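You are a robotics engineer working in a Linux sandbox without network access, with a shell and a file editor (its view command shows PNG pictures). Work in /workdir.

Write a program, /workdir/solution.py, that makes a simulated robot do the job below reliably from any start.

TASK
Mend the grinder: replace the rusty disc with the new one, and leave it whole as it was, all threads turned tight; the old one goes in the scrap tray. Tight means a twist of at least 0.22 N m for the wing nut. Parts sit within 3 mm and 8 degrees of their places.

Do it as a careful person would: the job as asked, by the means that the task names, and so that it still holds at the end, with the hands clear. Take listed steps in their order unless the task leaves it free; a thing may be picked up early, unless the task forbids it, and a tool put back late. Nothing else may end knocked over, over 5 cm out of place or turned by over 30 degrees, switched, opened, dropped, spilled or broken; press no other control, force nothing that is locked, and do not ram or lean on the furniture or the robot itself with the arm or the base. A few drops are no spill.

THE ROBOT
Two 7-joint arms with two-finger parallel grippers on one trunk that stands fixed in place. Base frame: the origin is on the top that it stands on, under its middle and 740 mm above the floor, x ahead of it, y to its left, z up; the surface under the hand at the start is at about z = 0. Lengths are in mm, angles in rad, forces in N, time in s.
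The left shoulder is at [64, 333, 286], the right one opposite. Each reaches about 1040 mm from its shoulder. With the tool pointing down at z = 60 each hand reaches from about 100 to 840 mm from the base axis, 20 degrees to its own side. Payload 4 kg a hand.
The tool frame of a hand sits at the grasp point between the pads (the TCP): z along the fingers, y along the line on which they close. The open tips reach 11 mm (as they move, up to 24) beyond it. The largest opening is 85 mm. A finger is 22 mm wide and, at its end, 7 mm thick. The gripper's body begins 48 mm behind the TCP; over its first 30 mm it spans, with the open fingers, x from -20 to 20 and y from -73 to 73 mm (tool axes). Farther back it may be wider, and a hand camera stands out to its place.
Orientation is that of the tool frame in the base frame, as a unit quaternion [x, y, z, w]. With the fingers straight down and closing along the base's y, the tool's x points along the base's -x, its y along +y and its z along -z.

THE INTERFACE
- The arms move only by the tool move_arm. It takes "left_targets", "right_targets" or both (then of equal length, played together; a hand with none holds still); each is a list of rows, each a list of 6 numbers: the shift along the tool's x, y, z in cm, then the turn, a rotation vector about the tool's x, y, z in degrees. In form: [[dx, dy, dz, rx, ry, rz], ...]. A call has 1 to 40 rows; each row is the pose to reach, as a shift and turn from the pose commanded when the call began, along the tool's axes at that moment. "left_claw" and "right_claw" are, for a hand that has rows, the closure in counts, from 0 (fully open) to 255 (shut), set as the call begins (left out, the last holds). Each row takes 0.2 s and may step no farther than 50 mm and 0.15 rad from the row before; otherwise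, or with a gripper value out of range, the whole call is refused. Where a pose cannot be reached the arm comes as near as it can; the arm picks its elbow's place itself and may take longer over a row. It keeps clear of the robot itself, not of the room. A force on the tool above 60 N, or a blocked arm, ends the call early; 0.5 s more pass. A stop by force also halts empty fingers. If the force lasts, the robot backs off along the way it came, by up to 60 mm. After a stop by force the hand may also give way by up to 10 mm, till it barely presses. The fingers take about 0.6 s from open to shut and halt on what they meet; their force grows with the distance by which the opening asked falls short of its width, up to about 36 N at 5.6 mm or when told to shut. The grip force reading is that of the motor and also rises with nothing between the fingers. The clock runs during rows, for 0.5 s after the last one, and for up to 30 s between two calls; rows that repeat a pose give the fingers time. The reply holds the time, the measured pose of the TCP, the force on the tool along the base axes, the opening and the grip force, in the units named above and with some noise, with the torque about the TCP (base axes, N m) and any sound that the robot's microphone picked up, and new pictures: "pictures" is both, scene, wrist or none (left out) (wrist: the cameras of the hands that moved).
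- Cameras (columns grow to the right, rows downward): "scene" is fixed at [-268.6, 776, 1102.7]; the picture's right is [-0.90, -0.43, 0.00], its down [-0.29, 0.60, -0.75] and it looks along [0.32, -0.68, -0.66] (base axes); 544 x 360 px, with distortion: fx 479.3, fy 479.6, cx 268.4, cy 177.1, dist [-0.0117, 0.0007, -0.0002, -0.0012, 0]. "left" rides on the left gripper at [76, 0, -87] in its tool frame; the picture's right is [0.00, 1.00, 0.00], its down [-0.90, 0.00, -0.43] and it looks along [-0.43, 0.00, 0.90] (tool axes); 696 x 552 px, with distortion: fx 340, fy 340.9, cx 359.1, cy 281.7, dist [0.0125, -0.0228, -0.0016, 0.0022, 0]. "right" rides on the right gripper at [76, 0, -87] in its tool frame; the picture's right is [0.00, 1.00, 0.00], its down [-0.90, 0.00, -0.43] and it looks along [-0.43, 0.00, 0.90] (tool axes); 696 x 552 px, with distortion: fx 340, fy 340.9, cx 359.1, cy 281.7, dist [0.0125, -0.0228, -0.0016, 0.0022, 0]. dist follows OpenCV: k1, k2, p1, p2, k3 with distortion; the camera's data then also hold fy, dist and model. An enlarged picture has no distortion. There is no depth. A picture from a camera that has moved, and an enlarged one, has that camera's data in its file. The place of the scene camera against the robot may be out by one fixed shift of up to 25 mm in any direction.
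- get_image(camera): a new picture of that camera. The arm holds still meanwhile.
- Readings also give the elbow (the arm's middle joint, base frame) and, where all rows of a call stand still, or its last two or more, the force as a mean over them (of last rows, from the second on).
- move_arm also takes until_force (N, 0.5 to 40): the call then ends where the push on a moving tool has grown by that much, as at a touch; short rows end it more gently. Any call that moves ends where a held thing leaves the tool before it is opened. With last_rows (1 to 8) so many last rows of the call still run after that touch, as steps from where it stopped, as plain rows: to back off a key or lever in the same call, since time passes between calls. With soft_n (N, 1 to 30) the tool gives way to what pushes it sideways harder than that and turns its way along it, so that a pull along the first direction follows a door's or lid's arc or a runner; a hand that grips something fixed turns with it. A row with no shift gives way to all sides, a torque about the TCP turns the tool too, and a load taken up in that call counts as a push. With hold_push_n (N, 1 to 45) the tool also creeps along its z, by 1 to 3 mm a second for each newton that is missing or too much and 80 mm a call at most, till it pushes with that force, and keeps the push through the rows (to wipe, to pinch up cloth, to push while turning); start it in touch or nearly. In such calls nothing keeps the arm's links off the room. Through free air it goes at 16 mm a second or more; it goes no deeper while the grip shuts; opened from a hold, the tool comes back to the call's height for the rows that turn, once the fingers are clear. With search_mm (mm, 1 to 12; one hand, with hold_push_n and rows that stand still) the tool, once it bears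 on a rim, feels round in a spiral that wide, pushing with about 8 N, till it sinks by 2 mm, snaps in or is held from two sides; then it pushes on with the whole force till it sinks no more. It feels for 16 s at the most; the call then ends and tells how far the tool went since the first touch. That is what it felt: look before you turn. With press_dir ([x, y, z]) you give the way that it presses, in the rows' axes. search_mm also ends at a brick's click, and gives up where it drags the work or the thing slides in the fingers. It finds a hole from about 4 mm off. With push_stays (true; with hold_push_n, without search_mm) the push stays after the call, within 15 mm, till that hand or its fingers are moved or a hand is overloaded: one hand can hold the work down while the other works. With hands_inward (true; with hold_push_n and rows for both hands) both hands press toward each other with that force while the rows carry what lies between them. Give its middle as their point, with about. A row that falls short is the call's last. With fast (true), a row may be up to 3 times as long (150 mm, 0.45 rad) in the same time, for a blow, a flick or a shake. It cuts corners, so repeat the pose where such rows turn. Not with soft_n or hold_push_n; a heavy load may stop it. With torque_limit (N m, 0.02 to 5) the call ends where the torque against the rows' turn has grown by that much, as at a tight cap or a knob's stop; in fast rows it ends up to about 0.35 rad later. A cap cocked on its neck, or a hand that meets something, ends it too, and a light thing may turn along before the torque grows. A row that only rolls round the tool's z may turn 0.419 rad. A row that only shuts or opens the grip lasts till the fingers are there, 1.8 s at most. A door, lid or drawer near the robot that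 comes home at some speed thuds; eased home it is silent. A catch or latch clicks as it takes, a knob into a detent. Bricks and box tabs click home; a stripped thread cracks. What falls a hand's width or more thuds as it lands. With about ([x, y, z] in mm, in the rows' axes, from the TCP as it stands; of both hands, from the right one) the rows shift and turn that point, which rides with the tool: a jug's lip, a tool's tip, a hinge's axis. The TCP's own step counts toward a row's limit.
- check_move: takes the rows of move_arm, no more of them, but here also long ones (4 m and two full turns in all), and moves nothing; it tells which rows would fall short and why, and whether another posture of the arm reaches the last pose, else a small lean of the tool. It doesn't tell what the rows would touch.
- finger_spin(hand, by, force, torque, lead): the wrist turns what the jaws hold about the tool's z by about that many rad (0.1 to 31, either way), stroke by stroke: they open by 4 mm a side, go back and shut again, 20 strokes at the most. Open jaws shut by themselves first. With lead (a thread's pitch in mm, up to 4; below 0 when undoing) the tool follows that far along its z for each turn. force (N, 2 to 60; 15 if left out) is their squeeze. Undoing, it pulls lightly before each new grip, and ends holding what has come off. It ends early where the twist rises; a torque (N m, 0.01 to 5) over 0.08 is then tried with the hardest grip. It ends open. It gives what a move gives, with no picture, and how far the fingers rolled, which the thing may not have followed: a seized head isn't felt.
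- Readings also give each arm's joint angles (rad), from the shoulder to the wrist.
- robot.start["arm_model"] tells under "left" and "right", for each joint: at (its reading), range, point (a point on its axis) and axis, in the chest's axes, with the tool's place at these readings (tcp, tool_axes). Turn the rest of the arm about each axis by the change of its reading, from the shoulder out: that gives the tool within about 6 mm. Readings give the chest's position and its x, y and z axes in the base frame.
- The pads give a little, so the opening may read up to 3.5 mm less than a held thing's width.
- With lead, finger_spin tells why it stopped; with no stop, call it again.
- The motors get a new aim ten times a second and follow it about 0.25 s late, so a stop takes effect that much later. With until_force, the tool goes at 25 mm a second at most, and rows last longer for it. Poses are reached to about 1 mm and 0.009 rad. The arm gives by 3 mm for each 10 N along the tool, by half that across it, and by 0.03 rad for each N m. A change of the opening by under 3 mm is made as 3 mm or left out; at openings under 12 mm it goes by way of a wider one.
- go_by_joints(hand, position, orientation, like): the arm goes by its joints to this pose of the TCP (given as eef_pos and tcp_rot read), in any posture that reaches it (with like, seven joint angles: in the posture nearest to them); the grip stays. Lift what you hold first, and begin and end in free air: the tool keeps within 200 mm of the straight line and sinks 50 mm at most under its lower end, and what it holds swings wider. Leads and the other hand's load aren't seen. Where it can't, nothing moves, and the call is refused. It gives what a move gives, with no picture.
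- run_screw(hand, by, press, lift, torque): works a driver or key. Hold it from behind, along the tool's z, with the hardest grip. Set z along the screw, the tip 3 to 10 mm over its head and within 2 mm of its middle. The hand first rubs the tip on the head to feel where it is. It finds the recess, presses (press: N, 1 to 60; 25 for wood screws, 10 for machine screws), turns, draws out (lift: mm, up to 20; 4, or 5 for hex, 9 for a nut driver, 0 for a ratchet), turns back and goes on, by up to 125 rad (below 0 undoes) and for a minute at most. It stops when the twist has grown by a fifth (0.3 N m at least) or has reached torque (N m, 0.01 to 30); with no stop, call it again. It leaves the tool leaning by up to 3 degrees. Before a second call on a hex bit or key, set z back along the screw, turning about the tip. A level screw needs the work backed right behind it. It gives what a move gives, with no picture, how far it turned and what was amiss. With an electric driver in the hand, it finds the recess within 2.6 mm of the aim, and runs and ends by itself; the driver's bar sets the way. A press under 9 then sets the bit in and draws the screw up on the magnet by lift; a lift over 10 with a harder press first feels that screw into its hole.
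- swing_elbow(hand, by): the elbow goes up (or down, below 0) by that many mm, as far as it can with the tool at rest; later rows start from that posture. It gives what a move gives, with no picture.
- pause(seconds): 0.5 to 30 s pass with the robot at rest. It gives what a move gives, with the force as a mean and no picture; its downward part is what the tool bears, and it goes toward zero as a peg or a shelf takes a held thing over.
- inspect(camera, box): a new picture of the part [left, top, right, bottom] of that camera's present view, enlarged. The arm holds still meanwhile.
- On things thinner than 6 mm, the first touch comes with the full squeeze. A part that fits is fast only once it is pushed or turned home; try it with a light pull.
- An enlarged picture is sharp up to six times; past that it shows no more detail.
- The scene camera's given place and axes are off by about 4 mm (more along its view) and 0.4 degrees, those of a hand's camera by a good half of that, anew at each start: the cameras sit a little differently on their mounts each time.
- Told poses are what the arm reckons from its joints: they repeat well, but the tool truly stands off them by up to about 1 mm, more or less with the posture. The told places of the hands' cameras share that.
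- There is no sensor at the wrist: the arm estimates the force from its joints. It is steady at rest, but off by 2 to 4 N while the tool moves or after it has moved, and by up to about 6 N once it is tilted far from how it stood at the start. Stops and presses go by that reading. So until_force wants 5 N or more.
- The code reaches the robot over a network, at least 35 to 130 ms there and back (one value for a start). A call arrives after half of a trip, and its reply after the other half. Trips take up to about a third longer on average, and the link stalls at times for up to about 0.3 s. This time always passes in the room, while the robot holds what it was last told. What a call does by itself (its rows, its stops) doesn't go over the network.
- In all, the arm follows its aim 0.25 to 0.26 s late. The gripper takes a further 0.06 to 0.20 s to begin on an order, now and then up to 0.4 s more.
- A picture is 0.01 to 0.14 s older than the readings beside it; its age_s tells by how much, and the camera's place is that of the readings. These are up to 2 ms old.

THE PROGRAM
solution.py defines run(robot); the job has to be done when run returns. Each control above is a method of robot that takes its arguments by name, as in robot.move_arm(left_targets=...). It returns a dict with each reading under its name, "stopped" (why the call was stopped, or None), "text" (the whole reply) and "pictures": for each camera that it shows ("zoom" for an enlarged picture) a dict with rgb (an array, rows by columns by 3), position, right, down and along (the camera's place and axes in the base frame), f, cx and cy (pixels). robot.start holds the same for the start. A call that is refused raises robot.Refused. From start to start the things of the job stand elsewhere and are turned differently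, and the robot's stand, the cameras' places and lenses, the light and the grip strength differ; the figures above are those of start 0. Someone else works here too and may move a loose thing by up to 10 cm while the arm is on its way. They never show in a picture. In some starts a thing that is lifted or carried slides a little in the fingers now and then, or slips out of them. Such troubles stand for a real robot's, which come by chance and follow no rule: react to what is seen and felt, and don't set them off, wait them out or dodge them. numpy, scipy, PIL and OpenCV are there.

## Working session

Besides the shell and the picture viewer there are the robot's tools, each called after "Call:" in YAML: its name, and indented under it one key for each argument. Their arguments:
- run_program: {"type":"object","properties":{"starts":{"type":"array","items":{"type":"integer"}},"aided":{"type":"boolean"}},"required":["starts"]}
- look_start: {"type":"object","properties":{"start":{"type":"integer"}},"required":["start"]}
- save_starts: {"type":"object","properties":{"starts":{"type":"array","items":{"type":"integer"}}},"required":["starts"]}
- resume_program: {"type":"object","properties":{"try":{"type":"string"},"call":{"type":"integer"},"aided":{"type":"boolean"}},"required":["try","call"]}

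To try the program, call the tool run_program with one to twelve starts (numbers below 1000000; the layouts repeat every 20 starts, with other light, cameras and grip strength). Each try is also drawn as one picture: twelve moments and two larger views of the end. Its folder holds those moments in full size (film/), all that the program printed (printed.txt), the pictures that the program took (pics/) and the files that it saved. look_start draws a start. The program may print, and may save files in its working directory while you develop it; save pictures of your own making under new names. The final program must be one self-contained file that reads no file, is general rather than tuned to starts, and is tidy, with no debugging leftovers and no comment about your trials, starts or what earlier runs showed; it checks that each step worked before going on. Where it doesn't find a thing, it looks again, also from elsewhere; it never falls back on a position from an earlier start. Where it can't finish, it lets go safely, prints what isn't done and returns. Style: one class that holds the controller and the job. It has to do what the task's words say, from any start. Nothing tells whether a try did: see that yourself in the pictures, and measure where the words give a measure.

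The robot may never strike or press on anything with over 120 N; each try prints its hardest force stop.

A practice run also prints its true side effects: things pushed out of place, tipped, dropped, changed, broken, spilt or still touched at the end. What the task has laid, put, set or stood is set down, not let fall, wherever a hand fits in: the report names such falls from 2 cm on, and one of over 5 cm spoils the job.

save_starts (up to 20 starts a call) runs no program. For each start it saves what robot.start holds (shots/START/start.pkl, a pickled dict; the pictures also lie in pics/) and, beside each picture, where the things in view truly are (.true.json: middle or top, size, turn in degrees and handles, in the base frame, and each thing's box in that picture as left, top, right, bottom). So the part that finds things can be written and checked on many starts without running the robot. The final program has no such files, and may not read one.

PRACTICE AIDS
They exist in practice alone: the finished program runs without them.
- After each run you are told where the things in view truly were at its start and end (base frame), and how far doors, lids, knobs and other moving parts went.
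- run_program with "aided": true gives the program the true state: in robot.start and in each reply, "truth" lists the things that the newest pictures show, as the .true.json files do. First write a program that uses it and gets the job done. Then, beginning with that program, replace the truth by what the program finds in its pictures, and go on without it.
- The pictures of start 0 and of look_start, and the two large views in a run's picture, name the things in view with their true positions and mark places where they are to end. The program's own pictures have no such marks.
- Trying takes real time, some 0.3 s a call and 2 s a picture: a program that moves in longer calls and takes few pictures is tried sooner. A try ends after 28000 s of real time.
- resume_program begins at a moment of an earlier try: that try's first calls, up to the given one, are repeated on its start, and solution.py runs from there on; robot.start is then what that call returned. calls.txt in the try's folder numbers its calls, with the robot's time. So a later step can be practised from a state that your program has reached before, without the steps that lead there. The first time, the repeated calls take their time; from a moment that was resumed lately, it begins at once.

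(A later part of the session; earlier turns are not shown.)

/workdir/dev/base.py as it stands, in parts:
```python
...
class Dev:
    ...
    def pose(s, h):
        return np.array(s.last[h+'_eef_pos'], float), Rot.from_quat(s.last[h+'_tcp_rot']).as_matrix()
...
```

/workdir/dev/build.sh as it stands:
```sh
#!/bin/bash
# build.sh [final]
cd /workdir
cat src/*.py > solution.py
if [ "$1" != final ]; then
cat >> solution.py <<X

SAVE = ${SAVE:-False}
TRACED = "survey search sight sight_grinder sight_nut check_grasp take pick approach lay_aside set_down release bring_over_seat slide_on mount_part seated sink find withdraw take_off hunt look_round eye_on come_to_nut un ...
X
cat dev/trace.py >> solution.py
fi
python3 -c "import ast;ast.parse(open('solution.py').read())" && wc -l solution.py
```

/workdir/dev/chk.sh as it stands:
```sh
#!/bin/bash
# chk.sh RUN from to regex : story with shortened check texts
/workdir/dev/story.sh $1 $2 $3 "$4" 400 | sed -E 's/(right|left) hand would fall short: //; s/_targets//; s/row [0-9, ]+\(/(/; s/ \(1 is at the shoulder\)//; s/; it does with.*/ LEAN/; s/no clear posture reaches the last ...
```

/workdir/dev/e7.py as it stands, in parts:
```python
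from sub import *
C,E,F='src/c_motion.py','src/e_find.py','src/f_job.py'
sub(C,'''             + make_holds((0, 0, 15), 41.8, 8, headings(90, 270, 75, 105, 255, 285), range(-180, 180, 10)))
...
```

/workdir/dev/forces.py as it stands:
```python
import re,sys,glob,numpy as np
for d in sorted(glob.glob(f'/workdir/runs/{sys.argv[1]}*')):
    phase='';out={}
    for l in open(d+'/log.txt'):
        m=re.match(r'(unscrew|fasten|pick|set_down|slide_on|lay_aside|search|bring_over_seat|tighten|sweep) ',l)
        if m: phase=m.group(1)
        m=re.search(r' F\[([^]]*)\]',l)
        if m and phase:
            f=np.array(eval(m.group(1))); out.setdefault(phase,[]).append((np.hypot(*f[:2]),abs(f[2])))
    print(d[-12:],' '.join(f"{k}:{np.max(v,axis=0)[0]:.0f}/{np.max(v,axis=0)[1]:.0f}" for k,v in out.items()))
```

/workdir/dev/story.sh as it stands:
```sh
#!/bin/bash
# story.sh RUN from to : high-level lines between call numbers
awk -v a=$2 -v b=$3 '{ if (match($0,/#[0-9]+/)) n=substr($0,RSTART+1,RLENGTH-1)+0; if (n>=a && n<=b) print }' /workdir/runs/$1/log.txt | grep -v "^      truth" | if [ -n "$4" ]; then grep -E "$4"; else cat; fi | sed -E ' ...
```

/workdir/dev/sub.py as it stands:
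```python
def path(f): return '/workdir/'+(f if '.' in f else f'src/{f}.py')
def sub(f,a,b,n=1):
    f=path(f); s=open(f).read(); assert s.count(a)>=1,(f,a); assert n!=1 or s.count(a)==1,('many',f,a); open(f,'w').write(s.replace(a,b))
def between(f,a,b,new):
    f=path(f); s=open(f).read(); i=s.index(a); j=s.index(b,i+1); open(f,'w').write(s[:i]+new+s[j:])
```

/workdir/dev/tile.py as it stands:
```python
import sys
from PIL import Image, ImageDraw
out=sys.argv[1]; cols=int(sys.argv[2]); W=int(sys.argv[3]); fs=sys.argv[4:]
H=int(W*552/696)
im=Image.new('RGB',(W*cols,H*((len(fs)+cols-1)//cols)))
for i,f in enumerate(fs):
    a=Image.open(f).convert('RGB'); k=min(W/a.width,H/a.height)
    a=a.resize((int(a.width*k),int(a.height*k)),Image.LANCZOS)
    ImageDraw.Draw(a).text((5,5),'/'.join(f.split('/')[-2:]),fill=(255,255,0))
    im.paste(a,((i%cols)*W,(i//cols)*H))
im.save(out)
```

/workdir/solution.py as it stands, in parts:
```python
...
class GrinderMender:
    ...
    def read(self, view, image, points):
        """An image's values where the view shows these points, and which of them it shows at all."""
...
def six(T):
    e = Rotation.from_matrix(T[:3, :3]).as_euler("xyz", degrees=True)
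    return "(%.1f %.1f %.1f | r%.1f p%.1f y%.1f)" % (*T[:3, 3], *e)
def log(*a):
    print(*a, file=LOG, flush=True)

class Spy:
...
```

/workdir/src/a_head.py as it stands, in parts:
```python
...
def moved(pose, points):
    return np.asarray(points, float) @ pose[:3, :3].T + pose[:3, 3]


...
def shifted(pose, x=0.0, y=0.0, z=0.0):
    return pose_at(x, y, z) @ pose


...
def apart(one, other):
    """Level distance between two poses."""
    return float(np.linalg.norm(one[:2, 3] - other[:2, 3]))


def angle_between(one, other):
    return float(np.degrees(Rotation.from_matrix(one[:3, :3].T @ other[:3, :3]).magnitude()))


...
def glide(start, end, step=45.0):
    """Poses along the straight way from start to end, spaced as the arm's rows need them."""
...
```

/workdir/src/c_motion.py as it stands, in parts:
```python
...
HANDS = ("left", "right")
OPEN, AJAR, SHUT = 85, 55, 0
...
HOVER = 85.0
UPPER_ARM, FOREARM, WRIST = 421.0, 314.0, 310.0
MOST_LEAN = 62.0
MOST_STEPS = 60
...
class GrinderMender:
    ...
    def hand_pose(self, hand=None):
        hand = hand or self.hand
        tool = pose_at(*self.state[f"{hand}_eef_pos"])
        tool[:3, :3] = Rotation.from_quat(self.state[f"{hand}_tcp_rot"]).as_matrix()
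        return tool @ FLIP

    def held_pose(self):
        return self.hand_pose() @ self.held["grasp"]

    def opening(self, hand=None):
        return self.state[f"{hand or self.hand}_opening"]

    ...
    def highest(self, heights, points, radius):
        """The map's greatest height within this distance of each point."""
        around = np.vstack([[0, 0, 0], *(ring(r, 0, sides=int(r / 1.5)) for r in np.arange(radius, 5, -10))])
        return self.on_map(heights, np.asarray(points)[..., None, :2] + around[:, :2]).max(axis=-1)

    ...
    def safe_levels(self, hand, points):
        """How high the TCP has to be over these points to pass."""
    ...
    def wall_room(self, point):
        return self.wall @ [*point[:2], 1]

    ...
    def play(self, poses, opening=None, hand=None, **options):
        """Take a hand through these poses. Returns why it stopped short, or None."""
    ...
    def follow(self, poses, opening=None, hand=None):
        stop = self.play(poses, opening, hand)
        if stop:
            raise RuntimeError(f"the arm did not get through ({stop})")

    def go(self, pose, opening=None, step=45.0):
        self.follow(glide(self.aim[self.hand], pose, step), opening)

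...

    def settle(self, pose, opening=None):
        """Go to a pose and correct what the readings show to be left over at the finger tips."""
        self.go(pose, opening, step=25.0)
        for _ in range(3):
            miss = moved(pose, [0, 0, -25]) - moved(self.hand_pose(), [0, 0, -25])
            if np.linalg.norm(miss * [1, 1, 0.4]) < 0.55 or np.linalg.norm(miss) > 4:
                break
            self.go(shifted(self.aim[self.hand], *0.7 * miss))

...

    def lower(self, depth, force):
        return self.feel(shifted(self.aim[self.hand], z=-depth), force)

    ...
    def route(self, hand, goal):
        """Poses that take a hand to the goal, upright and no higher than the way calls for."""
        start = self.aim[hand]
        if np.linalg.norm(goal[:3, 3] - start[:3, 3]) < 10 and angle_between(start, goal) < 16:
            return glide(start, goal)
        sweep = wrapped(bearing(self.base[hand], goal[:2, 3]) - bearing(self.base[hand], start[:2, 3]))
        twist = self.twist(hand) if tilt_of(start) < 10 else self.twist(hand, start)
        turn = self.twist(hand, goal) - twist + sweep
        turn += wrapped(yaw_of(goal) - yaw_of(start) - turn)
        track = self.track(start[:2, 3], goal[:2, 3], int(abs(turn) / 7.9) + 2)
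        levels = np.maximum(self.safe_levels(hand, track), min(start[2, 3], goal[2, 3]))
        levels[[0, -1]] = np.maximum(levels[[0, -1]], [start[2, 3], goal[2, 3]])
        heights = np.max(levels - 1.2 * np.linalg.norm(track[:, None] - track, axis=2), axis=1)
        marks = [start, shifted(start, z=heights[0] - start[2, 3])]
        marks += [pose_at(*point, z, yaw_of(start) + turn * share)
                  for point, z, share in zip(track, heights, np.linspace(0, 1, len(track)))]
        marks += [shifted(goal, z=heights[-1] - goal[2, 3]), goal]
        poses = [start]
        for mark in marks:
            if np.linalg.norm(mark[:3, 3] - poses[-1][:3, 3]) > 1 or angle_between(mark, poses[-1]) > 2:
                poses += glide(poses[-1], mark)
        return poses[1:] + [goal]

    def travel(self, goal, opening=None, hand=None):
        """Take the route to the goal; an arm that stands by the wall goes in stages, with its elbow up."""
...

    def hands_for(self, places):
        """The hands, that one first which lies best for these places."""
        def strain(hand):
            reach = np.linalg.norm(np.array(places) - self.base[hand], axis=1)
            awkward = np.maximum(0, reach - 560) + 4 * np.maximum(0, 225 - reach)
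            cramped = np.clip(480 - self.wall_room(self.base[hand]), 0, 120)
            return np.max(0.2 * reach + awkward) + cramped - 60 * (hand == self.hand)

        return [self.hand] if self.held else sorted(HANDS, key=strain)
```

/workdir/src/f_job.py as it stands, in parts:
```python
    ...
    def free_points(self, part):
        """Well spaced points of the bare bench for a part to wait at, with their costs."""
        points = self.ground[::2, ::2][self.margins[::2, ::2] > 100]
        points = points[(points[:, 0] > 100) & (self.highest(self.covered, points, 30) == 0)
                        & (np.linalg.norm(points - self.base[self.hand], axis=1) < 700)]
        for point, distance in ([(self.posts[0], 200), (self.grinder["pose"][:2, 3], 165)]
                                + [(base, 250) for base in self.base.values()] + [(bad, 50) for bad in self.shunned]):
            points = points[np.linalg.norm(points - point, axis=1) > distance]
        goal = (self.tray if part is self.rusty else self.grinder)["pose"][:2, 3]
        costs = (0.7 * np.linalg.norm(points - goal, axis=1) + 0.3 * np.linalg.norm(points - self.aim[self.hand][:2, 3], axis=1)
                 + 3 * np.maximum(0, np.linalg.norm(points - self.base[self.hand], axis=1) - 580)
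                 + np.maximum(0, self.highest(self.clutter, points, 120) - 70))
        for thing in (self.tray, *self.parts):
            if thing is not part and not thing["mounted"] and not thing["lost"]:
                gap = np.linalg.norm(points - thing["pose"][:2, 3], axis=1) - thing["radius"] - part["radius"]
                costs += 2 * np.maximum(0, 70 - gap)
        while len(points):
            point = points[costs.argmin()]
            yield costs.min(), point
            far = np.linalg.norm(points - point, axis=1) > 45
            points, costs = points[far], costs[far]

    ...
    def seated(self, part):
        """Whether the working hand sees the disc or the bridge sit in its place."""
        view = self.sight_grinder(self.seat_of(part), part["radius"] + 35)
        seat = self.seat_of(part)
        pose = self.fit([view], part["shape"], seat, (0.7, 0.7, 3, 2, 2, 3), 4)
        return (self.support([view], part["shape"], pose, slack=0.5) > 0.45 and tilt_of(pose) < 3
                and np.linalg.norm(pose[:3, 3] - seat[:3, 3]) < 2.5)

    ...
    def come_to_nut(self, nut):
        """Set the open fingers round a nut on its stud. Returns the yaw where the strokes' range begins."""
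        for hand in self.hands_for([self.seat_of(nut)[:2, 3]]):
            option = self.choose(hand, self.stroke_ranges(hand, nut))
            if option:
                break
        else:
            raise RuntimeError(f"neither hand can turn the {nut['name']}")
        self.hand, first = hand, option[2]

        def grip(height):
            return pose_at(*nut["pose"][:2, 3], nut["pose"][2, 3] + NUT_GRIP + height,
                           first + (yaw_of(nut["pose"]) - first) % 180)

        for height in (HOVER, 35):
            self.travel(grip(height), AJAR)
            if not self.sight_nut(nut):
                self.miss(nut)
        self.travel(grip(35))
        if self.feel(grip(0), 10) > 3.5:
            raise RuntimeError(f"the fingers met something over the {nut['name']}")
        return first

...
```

View /workdir/dev/t.png

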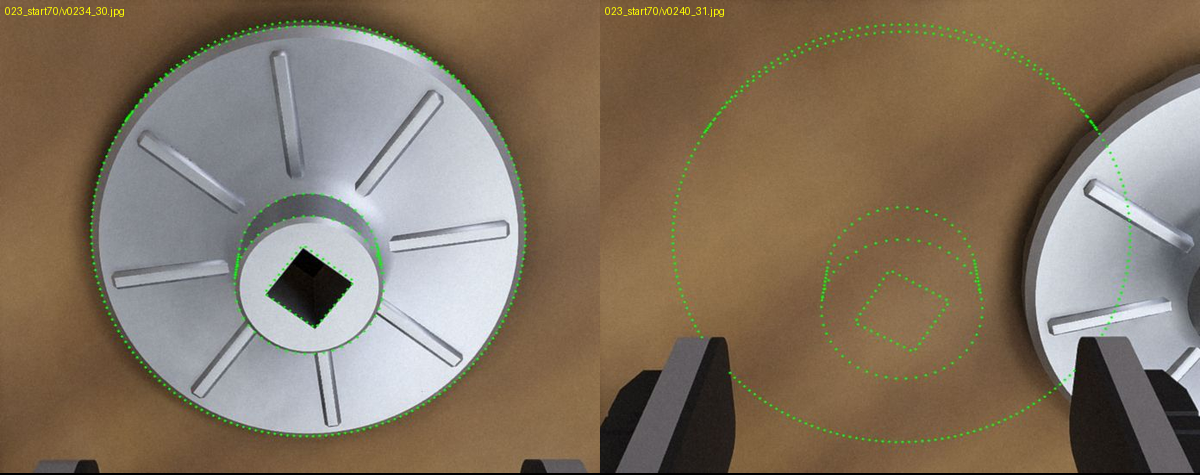

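```bash
cd /workdir && cp -r src dev/src_v4 && cat dev/sub.py && python3 - <<'E'
import sys; sys.path.insert(0,'dev')
from sub import *
sub('c_motion','''        levels = np.maximum(self.safe_levels(hand, track), min(start[2, 3], goal[2, 3]))
''','''        folded = np.sqrt(np.maximum(0, FOLDED ** 2 - np.sum((track - self.base[hand]) ** 2, axis=1)))
        levels = np.maximum(np.maximum(self.safe_levels(hand, track), folded), min(start[2, 3], goal[2, 3]))
''')
sub('c_motion','''UPPER_ARM, FOREARM, WRIST = 421.0, 314.0, 310.0
''','''UPPER_ARM, FOREARM, WRIST, FOLDED = 421.0, 314.0, 310.0, 240.0
''')
between('c_motion','    def settle(self','    def lower(self','''    def settle(self, pose):
        """Go to a pose and correct what the readings show to be left over; later moves keep the correction."""
        self.go(pose, step=25.0)
        for _ in range(3):
            miss = moved(pose, [0, 0, -25]) - moved(self.hand_pose(), [0, 0, -25])
            if np.linalg.norm(miss * [1, 1, 0.4]) < 0.55 or np.linalg.norm(miss) > 8:
                break
            self.go(shifted(pose, *0.7 * miss))
            self.aim[self.hand] = pose

    def feel(self, pose, force):
        """Go gently toward a pose till something bears on the hand. Returns how far it stays short."""
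        aim = self.aim[self.hand]
        way = pose[:3, 3] - aim[:3, 3]
        length = np.linalg.norm(way) + 1e-6
        self.play(glide(aim, pose, max(2.0, length / 24)), until_force=force)
        return float((pose[:3, 3] - self.hand_pose()[:3, 3]) @ way / length)

''')
between('c_motion','    def hands_for(self','        return [self.hand] if self.held','''    def strain(self, hand, places):
        """How badly these places lie for a hand."""
        reach = np.linalg.norm(np.array(places) - self.base[hand], axis=1)
        awkward = np.maximum(0, reach - 560) + 4 * np.maximum(0, 225 - reach)
        cramped = np.clip(480 - self.wall_room(self.base[hand]), 0, 120)
        return np.max(0.2 * reach + awkward) + cramped - 60 * (hand == self.hand)

    def hands_for(self, places):
        """The hands, that one first which lies best for these places."""
''')
sub('c_motion','sorted(HANDS, key=strain)','sorted(HANDS, key=lambda hand: self.strain(hand, places))')
sub('f_job','''        costs = (0.7 * np.linalg.norm(points - goal, axis=1) + 0.3 * np.linalg.norm(points - self.aim[self.hand][:2, 3], axis=1)
                 + 3 * np.maximum(0, np.linalg.norm(points - self.base[self.hand], axis=1) - 580)
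                 + np.maximum(0, self.highest(self.clutter, points, 120) - 70))
''','''        costs = (0.7 * distances(points, goal) + 0.3 * distances(points, self.aim[self.hand][:2, 3])
                 + np.maximum(0, self.highest(self.clutter, points, 120) - 70))
        next_hand = min(HANDS, key=lambda hand: self.strain(hand, [goal]))
        for hand in {self.hand, next_hand}:
            costs += 3 * np.maximum(0, distances(points, self.base[hand]) - 580)
''')
sub('a_head','''def angle_between(''','''def distances(points, point):
    return np.linalg.norm(np.asarray(points) - point, axis=-1)


def angle_between(''')
sub('f_job','''        self.travel(grip(35))
        if self.feel''','''        self.travel(grip(35))
        self.settle(grip(35))
        if self.feel''')
sub('f_job','''                and np.linalg.norm(pose[:3, 3] - seat[:3, 3]) < 2.5)''','''                and apart(pose, seat) < 3 and pose[2, 3] < seat[2, 3] + 2.5)''')
E
grep -n "np.linalg.norm([a-z_.]* - [^,]*, axis=[12])" src/*.py | cut -c1-170; grep -n "settle(" src/*.py
```

```text
def path(f): return '/workdir/'+(f if '.' in f else f'src/{f}.py')
def sub(f,a,b,n=1):
    f=path(f); s=open(f).read(); assert s.count(a)>=1,(f,a); assert n!=1 or s.count(a)==1,('many',f,a); open(f,'w').write(s.replace(a,b))
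def between(f,a,b,new):
    f=path(f); s=open(f).read(); i=s.index(a); j=s.index(b,i+1); open(f,'w').write(s[:i]+new+s[j:])
src/e_find.py:111:            distance = np.linalg.norm(self.ground - point, axis=2)
src/e_find.py:162:            scores[np.ix_(alike, np.linalg.norm(places - places[index], axis=1) < part["radius"] / 2)] = 0
src/e_find.py:437:            points = points[np.linalg.norm(points - post, axis=1) > 240]
src/e_find.py:439:            point = points[np.linalg.norm(points - centre, axis=1).argmin()]
src/e_find.py:440:            points = points[np.linalg.norm(points - point, axis=1) > 200]
src/f_job.py:107:            bare &= np.linalg.norm(self.ground - post, axis=2) > 90
src/f_job.py:237:                        & (np.linalg.norm(points - self.base[self.hand], axis=1) < 700)]
src/f_job.py:240:            points = points[np.linalg.norm(points - point, axis=1) > distance]
src/f_job.py:254:            far = np.linalg.norm(points - point, axis=1) > 45
src/c_motion.py:327:    def settle(self, pose):
src/f_job.py:154:        self.settle(backed(part["pose"] @ np.linalg.inv(before) @ target, 30))
src/f_job.py:161:        self.settle(backed(target, 30))
src/f_job.py:165:        self.settle(target)
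src/f_job.py:329:        self.settle(self.holding_at(over))
src/f_job.py:332:        self.settle(self.holding_at(over))
src/f_job.py:394:        self.settle(grip(35))
```

```bash
cd /workdir && python3 - <<'E'
import re,glob
for f in glob.glob('src/[c-f]*.py'):
    s=open(f).read()
    t=re.sub(r'np\.linalg\.norm\((self\.ground|points|places|places\[:, :2\]|track|np\.array\(places\)|np\.array\(self\.posts\)) - ((?:[^,()\[\]]|\[[^\]]*\](?:\[[^\]]*\])*)+), axis=[12]\)',lambda m:f"distances({re.sub(r'np.array.(.*).',r'\1',m.group(1))}, {m.group(2)})",s)
    open(f,'w').write(t)
E
sed -i 's/np.sum((track - self.base\[hand\]) \*\* 2, axis=1)/distances(track, self.base[hand]) ** 2/' src/c_motion.py; grep -n "distances(" src/*.py | cut -c1-190; grep -n "axis=[12])" src/*.py | grep linalg | cut -c1-170
cat > dev/inject.py <<'E'


# ---- experiment: let parts slip at random points of their way
class Slippery(Traced):
    armed = True
    def travel(self, goal, opening=None, hand=None):
        part = self.held
        if not part: self.armed = True
        if part and self.armed and hand in (None, self.hand) and np.linalg.norm(goal[:3, 3] - self.aim[self.hand][:3, 3]) > 60 and part["straight"]:
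            self.armed = False
            key = part["name"]
            poses = self.route(self.hand, goal)
            if self.rng.random() < CHANCE[part["kind"]] and self.drops.get(key, 0) < 2:
                self.drops[key] = self.drops.get(key, 0) + 1
                n = int(self.rng.integers(1, len(poses)))
                super().follow(poses[:n])
                log("INJECT", key, six(self.held_pose()), "in grinder", six(np.linalg.inv(self.grinder["pose"]) @ self.held_pose()))
                print("drop", key, np.round(self.held_pose()[:3, 3]).astype(int).tolist(), "t", self.robot.clock)
                self.play([self.aim[self.hand]] * 4, self.opening() + 8)
                self.play([self.aim[self.hand]], SHUT)
        return super().travel(goal, opening, hand)

CHANCE = {"nut": 0.4, "bridge": 0.45, "disc": 0.45}
def run(robot):
    t = time.time()
    m = Slippery(Spy(robot))
    m.rng = np.random.default_rng(int(abs(robot.start["left_eef_pos"][0] * 1000 + robot.start["right_eef_pos"][1] * 77)) % 100000)
    m.drops = {}
    try:
        m.run()
    except Exception:
        log(traceback.format_exc()); print(traceback.format_exc()[-700:])
    print("t", m.robot.clock, "calls", m.robot.n, "real", round(time.time() - t))
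E
dev/build.sh && cat dev/inject.py >> solution.py
```

```text
src/a_head.py:74:def distances(points, point):
src/c_motion.py:228:            heights[distances(self.ground, self.grinder["pose"][:2, 3]) < 130] = 215
src/c_motion.py:270:        posts = distances(self.posts, points[1, :2]).min()
src/c_motion.py:373:        folded = np.sqrt(np.maximum(0, FOLDED ** 2 - distances(track, self.base[hand]) ** 2))
src/c_motion.py:462:        reach = distances(places, self.base[hand])
src/e_find.py:111:            distance = distances(self.ground, point)
src/e_find.py:140:            places = places[distances(places[:, :2], point) > distance]
src/e_find.py:162:            scores[np.ix_(alike, distances(places, places[index]) < part["radius"] / 2)] = 0
src/e_find.py:437:            points = points[distances(points, post) > 240]
src/e_find.py:439:            point = points[distances(points, centre).argmin()]
src/e_find.py:440:            points = points[distances(points, point) > 200]
src/f_job.py:107:            bare &= distances(self.ground, post) > 90
src/f_job.py:237:                        & (distances(points, self.base[self.hand]) < 700)]
src/f_job.py:240:            points = points[distances(points, point) > distance]
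src/f_job.py:242:        costs = (0.7 * distances(points, goal) + 0.3 * distances(points, self.aim[self.hand][:2, 3])
src/f_job.py:246:            costs += 3 * np.maximum(0, distances(points, self.base[hand]) - 580)
src/f_job.py:249:                gap = distances(points, thing["pose"][:2, 3]) - thing["radius"] - part["radius"]
src/f_job.py:254:            far = distances(points, point) > 45
src/c_motion.py:186:            levels[np.all(np.abs(moved(np.linalg.inv(pose), points)[:, :2]) < size[:2], axis=1)] = size[2]
src/c_motion.py:376:        heights = np.max(levels - 1.2 * np.linalg.norm(track[:, None] - track, axis=2), axis=1)
src/c_motion.py:446:            return min(320.0, np.linalg.norm(arm[:, None] - work, axis=2).min())
src/d_vision.py:68:        length = np.linalg.norm(along, axis=1) + 1e-9
src/e_find.py:144:        core = inner[np.argsort(np.linalg.norm(inner[:, :2], axis=1))[:8]]
src/e_find.py:435:        points = points[(points[:, 0] > 150) & (np.linalg.norm(points, axis=1) < 750)]
2115 solution.py
```

Call:
run_program:
  starts: [68,71,74,76,77,78]
  aided: true

```text
start 68: the program ran to its end; ended at 1202 s after 631 calls; force stops 0; side effects: none; picture: runs/024_start68/film.png
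truly, at the start (base frame, mm): new disc middle [61.0, -199.0, 14.0], turned -88.0 degrees; pressure bridge middle [260.0, -50.0, 153.0], turned -90.0 degrees; wing nut middle [260.0, 22.0, 152.0], turned -90.0 degrees; wing nut middle [260.0, -122.0, 152.0], turned -90.0 degrees; rusty disc middle [260.0, -50.0, 114.0], turned -90.0 degrees; scrap tray top [206.0, 196.0, 4.0], turned -98.0 degrees; scrap tray middle [206.0, 196.0, 20.0], turned -98.0 degrees
truly, at the end (base frame, mm): new disc middle [260.0, -50.0, 114.0], turned -180.0 degrees; pressure bridge middle [260.0, -51.0, 153.0], turned -90.0 degrees; wing nut middle [260.0, 22.0, 152.0], turned -5.0 degrees; wing nut middle [260.0, -122.0, 152.0], turned -12.0 degrees; rusty disc middle [204.0, 200.0, 18.0], turned -46.0 degrees; scrap tray top [205.0, 200.0, 4.0], turned -98.0 degrees; scrap tray middle [205.0, 200.0, 20.0], turned -98.0 degrees
drop rusty disc [184, 142, 89] t 439.9
Trouble: the rusty disc slipped out of the fingers.
Trouble: the new disc is not where it should be.
drop new disc [213, -84, 167] t 629.6
Trouble: the new disc slipped out of the fingers.
drop new disc [117, -126, 95] t 694.0
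Trouble: the new disc slipped out of the fingers.
drop second wing nut [440, 20, 40] t 982.5
Trouble: the second wing nut slipped out of the fingers.
The grinder is mended.
t 1202.1 calls 631 real 1532

start 71: the program ran to its end; ended at 1438 s after 723 calls; force stops 0; side effects: none; picture: runs/024_start71/film.png
truly, at the start (base frame, mm): new disc middle [529.0, -207.0, 14.0], turned 141.0 degrees; pressure bridge middle [361.0, -134.0, 153.0], turned -45.0 degrees; wing nut middle [310.0, -83.0, 152.0], turned -45.0 degrees; wing nut middle [412.0, -185.0, 152.0], turned -45.0 degrees; rusty disc middle [361.0, -134.0, 114.0], turned -45.0 degrees; scrap tray top [127.0, -123.0, 4.0], turned -26.0 degrees
truly, at the end (base frame, mm): new disc middle [360.0, -134.0, 114.0], turned 135.0 degrees; pressure bridge middle [360.0, -135.0, 153.0], turned 135.0 degrees; wing nut middle [310.0, -83.0, 152.0], turned 79.0 degrees; wing nut middle [412.0, -185.0, 152.0], turned 74.0 degrees; rusty disc middle [127.0, -121.0, 18.0], turned -82.0 degrees; scrap tray top [127.0, -123.0, 4.0], turned -26.0 degrees; scrap tray middle [127.0, -123.0, 20.0], turned -26.0 degrees
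drop bridge [401, -36, 165] t 408.5
Trouble: the bridge slipped out of the fingers.
Trouble: the bridge is not where it should be.
Trouble: the bridge is not where it should be.
Trouble: neither hand gets hold of the bridge where it lies.
Trouble: neither hand gets hold of the bridge where it lies.
Trouble: neither hand gets hold of the bridge where it lies.
Trouble: neither hand gets hold of the bridge where it lies.
drop second wing nut [284, -25, 167] t 1176.1
Trouble: the second wing nut slipped out of the fingers.
The grinder is mended.
t 1438.2 calls 723 real 1899

start 74: the program ran to its end; ended at 1291 s after 648 calls; force stops 0; side effects: none; picture: runs/024_start74/film.png
truly, at the start (base frame, mm): new disc middle [241.0, 119.0, 14.0], turned -53.0 degrees; pressure bridge middle [310.0, 300.0, 153.0], turned -90.0 degrees; wing nut middle [310.0, 372.0, 152.0], turned -90.0 degrees; wing nut middle [310.0, 228.0, 152.0], turned -90.0 degrees; rusty disc middle [310.0, 300.0, 114.0], turned -90.0 degrees; scrap tray top [266.0, 528.0, 4.0], turned -89.0 degrees; leaflet middle [547.0, -92.0, 133.0], turned -76.0 degrees; scrap tray middle [266.0, 528.0, 20.0], turned -89.0 degrees; scrubbing brush middle [659.0, 604.0, 42.0], turned -84.0 degrees
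truly, at the end (base frame, mm): new disc middle [310.0, 300.0, 114.0], turned 0.0 degrees; pressure bridge middle [309.0, 301.0, 153.0], turned -90.0 degrees; wing nut middle [310.0, 372.0, 152.0], turned -115.0 degrees; wing nut middle [310.0, 228.0, 152.0], turned 26.0 degrees; rusty disc middle [265.0, 528.0, 18.0], turned -135.0 degrees; scrap tray top [266.0, 528.0, 4.0], turned -89.0 degrees; scrap tray middle [266.0, 528.0, 20.0], turned -89.0 degrees
drop first wing nut [432, 265, 124] t 191.5
Trouble: the first wing nut slipped out of the fingers.
Trouble: the first wing nut slipped out of the fingers.
drop first wing nut [401, 305, 128] t 633.3
Trouble: the first wing nut slipped out of the fingers.
Trouble: the second wing nut slipped out of the fingers.
The grinder is mended.
t 1291.4 calls 648 real 1707

start 76: the program ran to its end; ended at 1736 s after 895 calls; force stops 0; side effects: none; picture: runs/024_start76/film.png
truly, at the start (base frame, mm): new disc middle [106.0, -157.0, 14.0], turned -12.0 degrees; pressure bridge middle [260.0, -50.0, 153.0], turned -90.0 degrees; wing nut middle [260.0, 22.0, 152.0], turned -90.0 degrees; wing nut middle [260.0, -122.0, 152.0], turned -90.0 degrees; rusty disc middle [260.0, -50.0, 114.0], turned -90.0 degrees; scrap tray top [129.0, 164.0, 4.0], turned -75.0 degrees; leaflet middle [475.0, -442.0, 133.0], turned -99.0 degrees
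truly, at the end (base frame, mm): new disc middle [260.0, -50.0, 114.0], turned 90.0 degrees; pressure bridge middle [259.0, -50.0, 153.0], turned -90.0 degrees; wing nut middle [260.0, -122.0, 152.0], turned 166.0 degrees; wing nut middle [260.0, 22.0, 152.0], turned 116.0 degrees; rusty disc middle [128.0, 163.0, 18.0], turned -100.0 degrees; scrap tray top [129.0, 164.0, 4.0], turned -75.0 degrees; scrap tray middle [129.0, 164.0, 20.0], turned -75.0 degrees
drop bridge [277, -126, 167] t 410.6
Trouble: the bridge slipped out of the fingers.
drop new disc [158, -105, 108] t 524.7
Trouble: the new disc slipped out of the fingers.
Trouble: neither hand gets hold of the new disc where it lies.
Trouble: neither hand gets hold of the new disc where it lies.
Trouble: neither hand gets hold of the new disc where it lies.
Trouble: neither hand gets hold of the new disc where it lies.
Trouble: neither hand gets hold of the new disc where it lies.
Trouble: the arm did not get through (out of reach).
drop new disc [369, 193, 30] t 1067.2
Trouble: the new disc slipped out of the fingers.
Trouble: the second wing nut is not where it should be.
drop second wing nut [366, -29, 127] t 1469.2
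Trouble: the second wing nut slipped out of the fingers.
The grinder is mended.
t 1736.3 calls 895 real 2264

start 77: the program ran to its end; ended at 1108 s after 573 calls; force stops 0; side effects: none; picture: runs/024_start77/film.png
truly, at the start (base frame, mm): new disc middle [483.0, -327.0, 14.0], turned 170.0 degrees; pressure bridge middle [361.0, -134.0, 153.0], turned -45.0 degrees; wing nut middle [310.0, -83.0, 152.0], turned -45.0 degrees; wing nut middle [412.0, -185.0, 152.0], turned -45.0 degrees; rusty disc middle [361.0, -134.0, 114.0], turned -45.0 degrees; scrap tray top [254.0, 86.0, 4.0], turned -48.0 degrees; scrap tray middle [254.0, 86.0, 20.0], turned -48.0 degrees; leaflet middle [734.0, -190.0, 133.0], turned -30.0 degrees
truly, at the end (base frame, mm): new disc middle [361.0, -135.0, 114.0], turned -135.0 degrees; pressure bridge middle [361.0, -134.0, 153.0], turned 135.0 degrees; wing nut middle [310.0, -83.0, 152.0], turned 90.0 degrees; wing nut middle [412.0, -185.0, 152.0], turned 89.0 degrees; rusty disc middle [253.0, 87.0, 18.0], turned -25.0 degrees; scrap tray top [253.0, 88.0, 4.0], turned -48.0 degrees; scrap tray middle [253.0, 88.0, 20.0], turned -48.0 degrees
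drop rusty disc [266, 1, 132] t 440.9
Trouble: the rusty disc slipped out of the fingers.
drop new disc [342, -194, 166] t 575.2
Trouble: the new disc slipped out of the fingers.
drop bridge [501, 61, 37] t 696.5
Trouble: the bridge slipped out of the fingers.
The grinder is mended.
t 1107.9 calls 573 real 1483

start 78: the program ran to its end; ended at 1100 s after 568 calls; force stops 0; side effects: none; picture: runs/024_start78/film.png
truly, at the start (base frame, mm): new disc middle [195.0, 101.0, 14.0], turned 117.0 degrees; pressure bridge middle [360.0, 250.0, 153.0], turned -90.0 degrees; wing nut middle [360.0, 322.0, 152.0], turned -90.0 degrees; wing nut middle [360.0, 178.0, 152.0], turned -90.0 degrees; rusty disc middle [360.0, 250.0, 114.0], turned -90.0 degrees; scrap tray top [298.0, 466.0, 4.0], turned -53.0 degrees; leaflet middle [617.0, -51.0, 133.0], turned -84.0 degrees; scrap tray middle [298.0, 466.0, 20.0], turned -53.0 degrees
truly, at the end (base frame, mm): new disc middle [360.0, 250.0, 114.0], turned 177.0 degrees; pressure bridge middle [360.0, 251.0, 153.0], turned -90.0 degrees; wing nut middle [360.0, 322.0, 152.0], turned -144.0 degrees; wing nut middle [360.0, 178.0, 152.0], turned -171.0 degrees; rusty disc middle [298.0, 466.0, 18.0], turned -120.0 degrees; scrap tray top [298.0, 466.0, 4.0], turned -53.0 degrees; scrap tray middle [298.0, 466.0, 20.0], turned -53.0 degrees
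drop first wing nut [360, 171, 191] t 193.1
Trouble: the first wing nut slipped out of the fingers.
drop first wing nut [345, 135, 165] t 630.8
Trouble: the first wing nut slipped out of the fingers.
The grinder is mended.
t 1100.0 calls 568 real 1444
```

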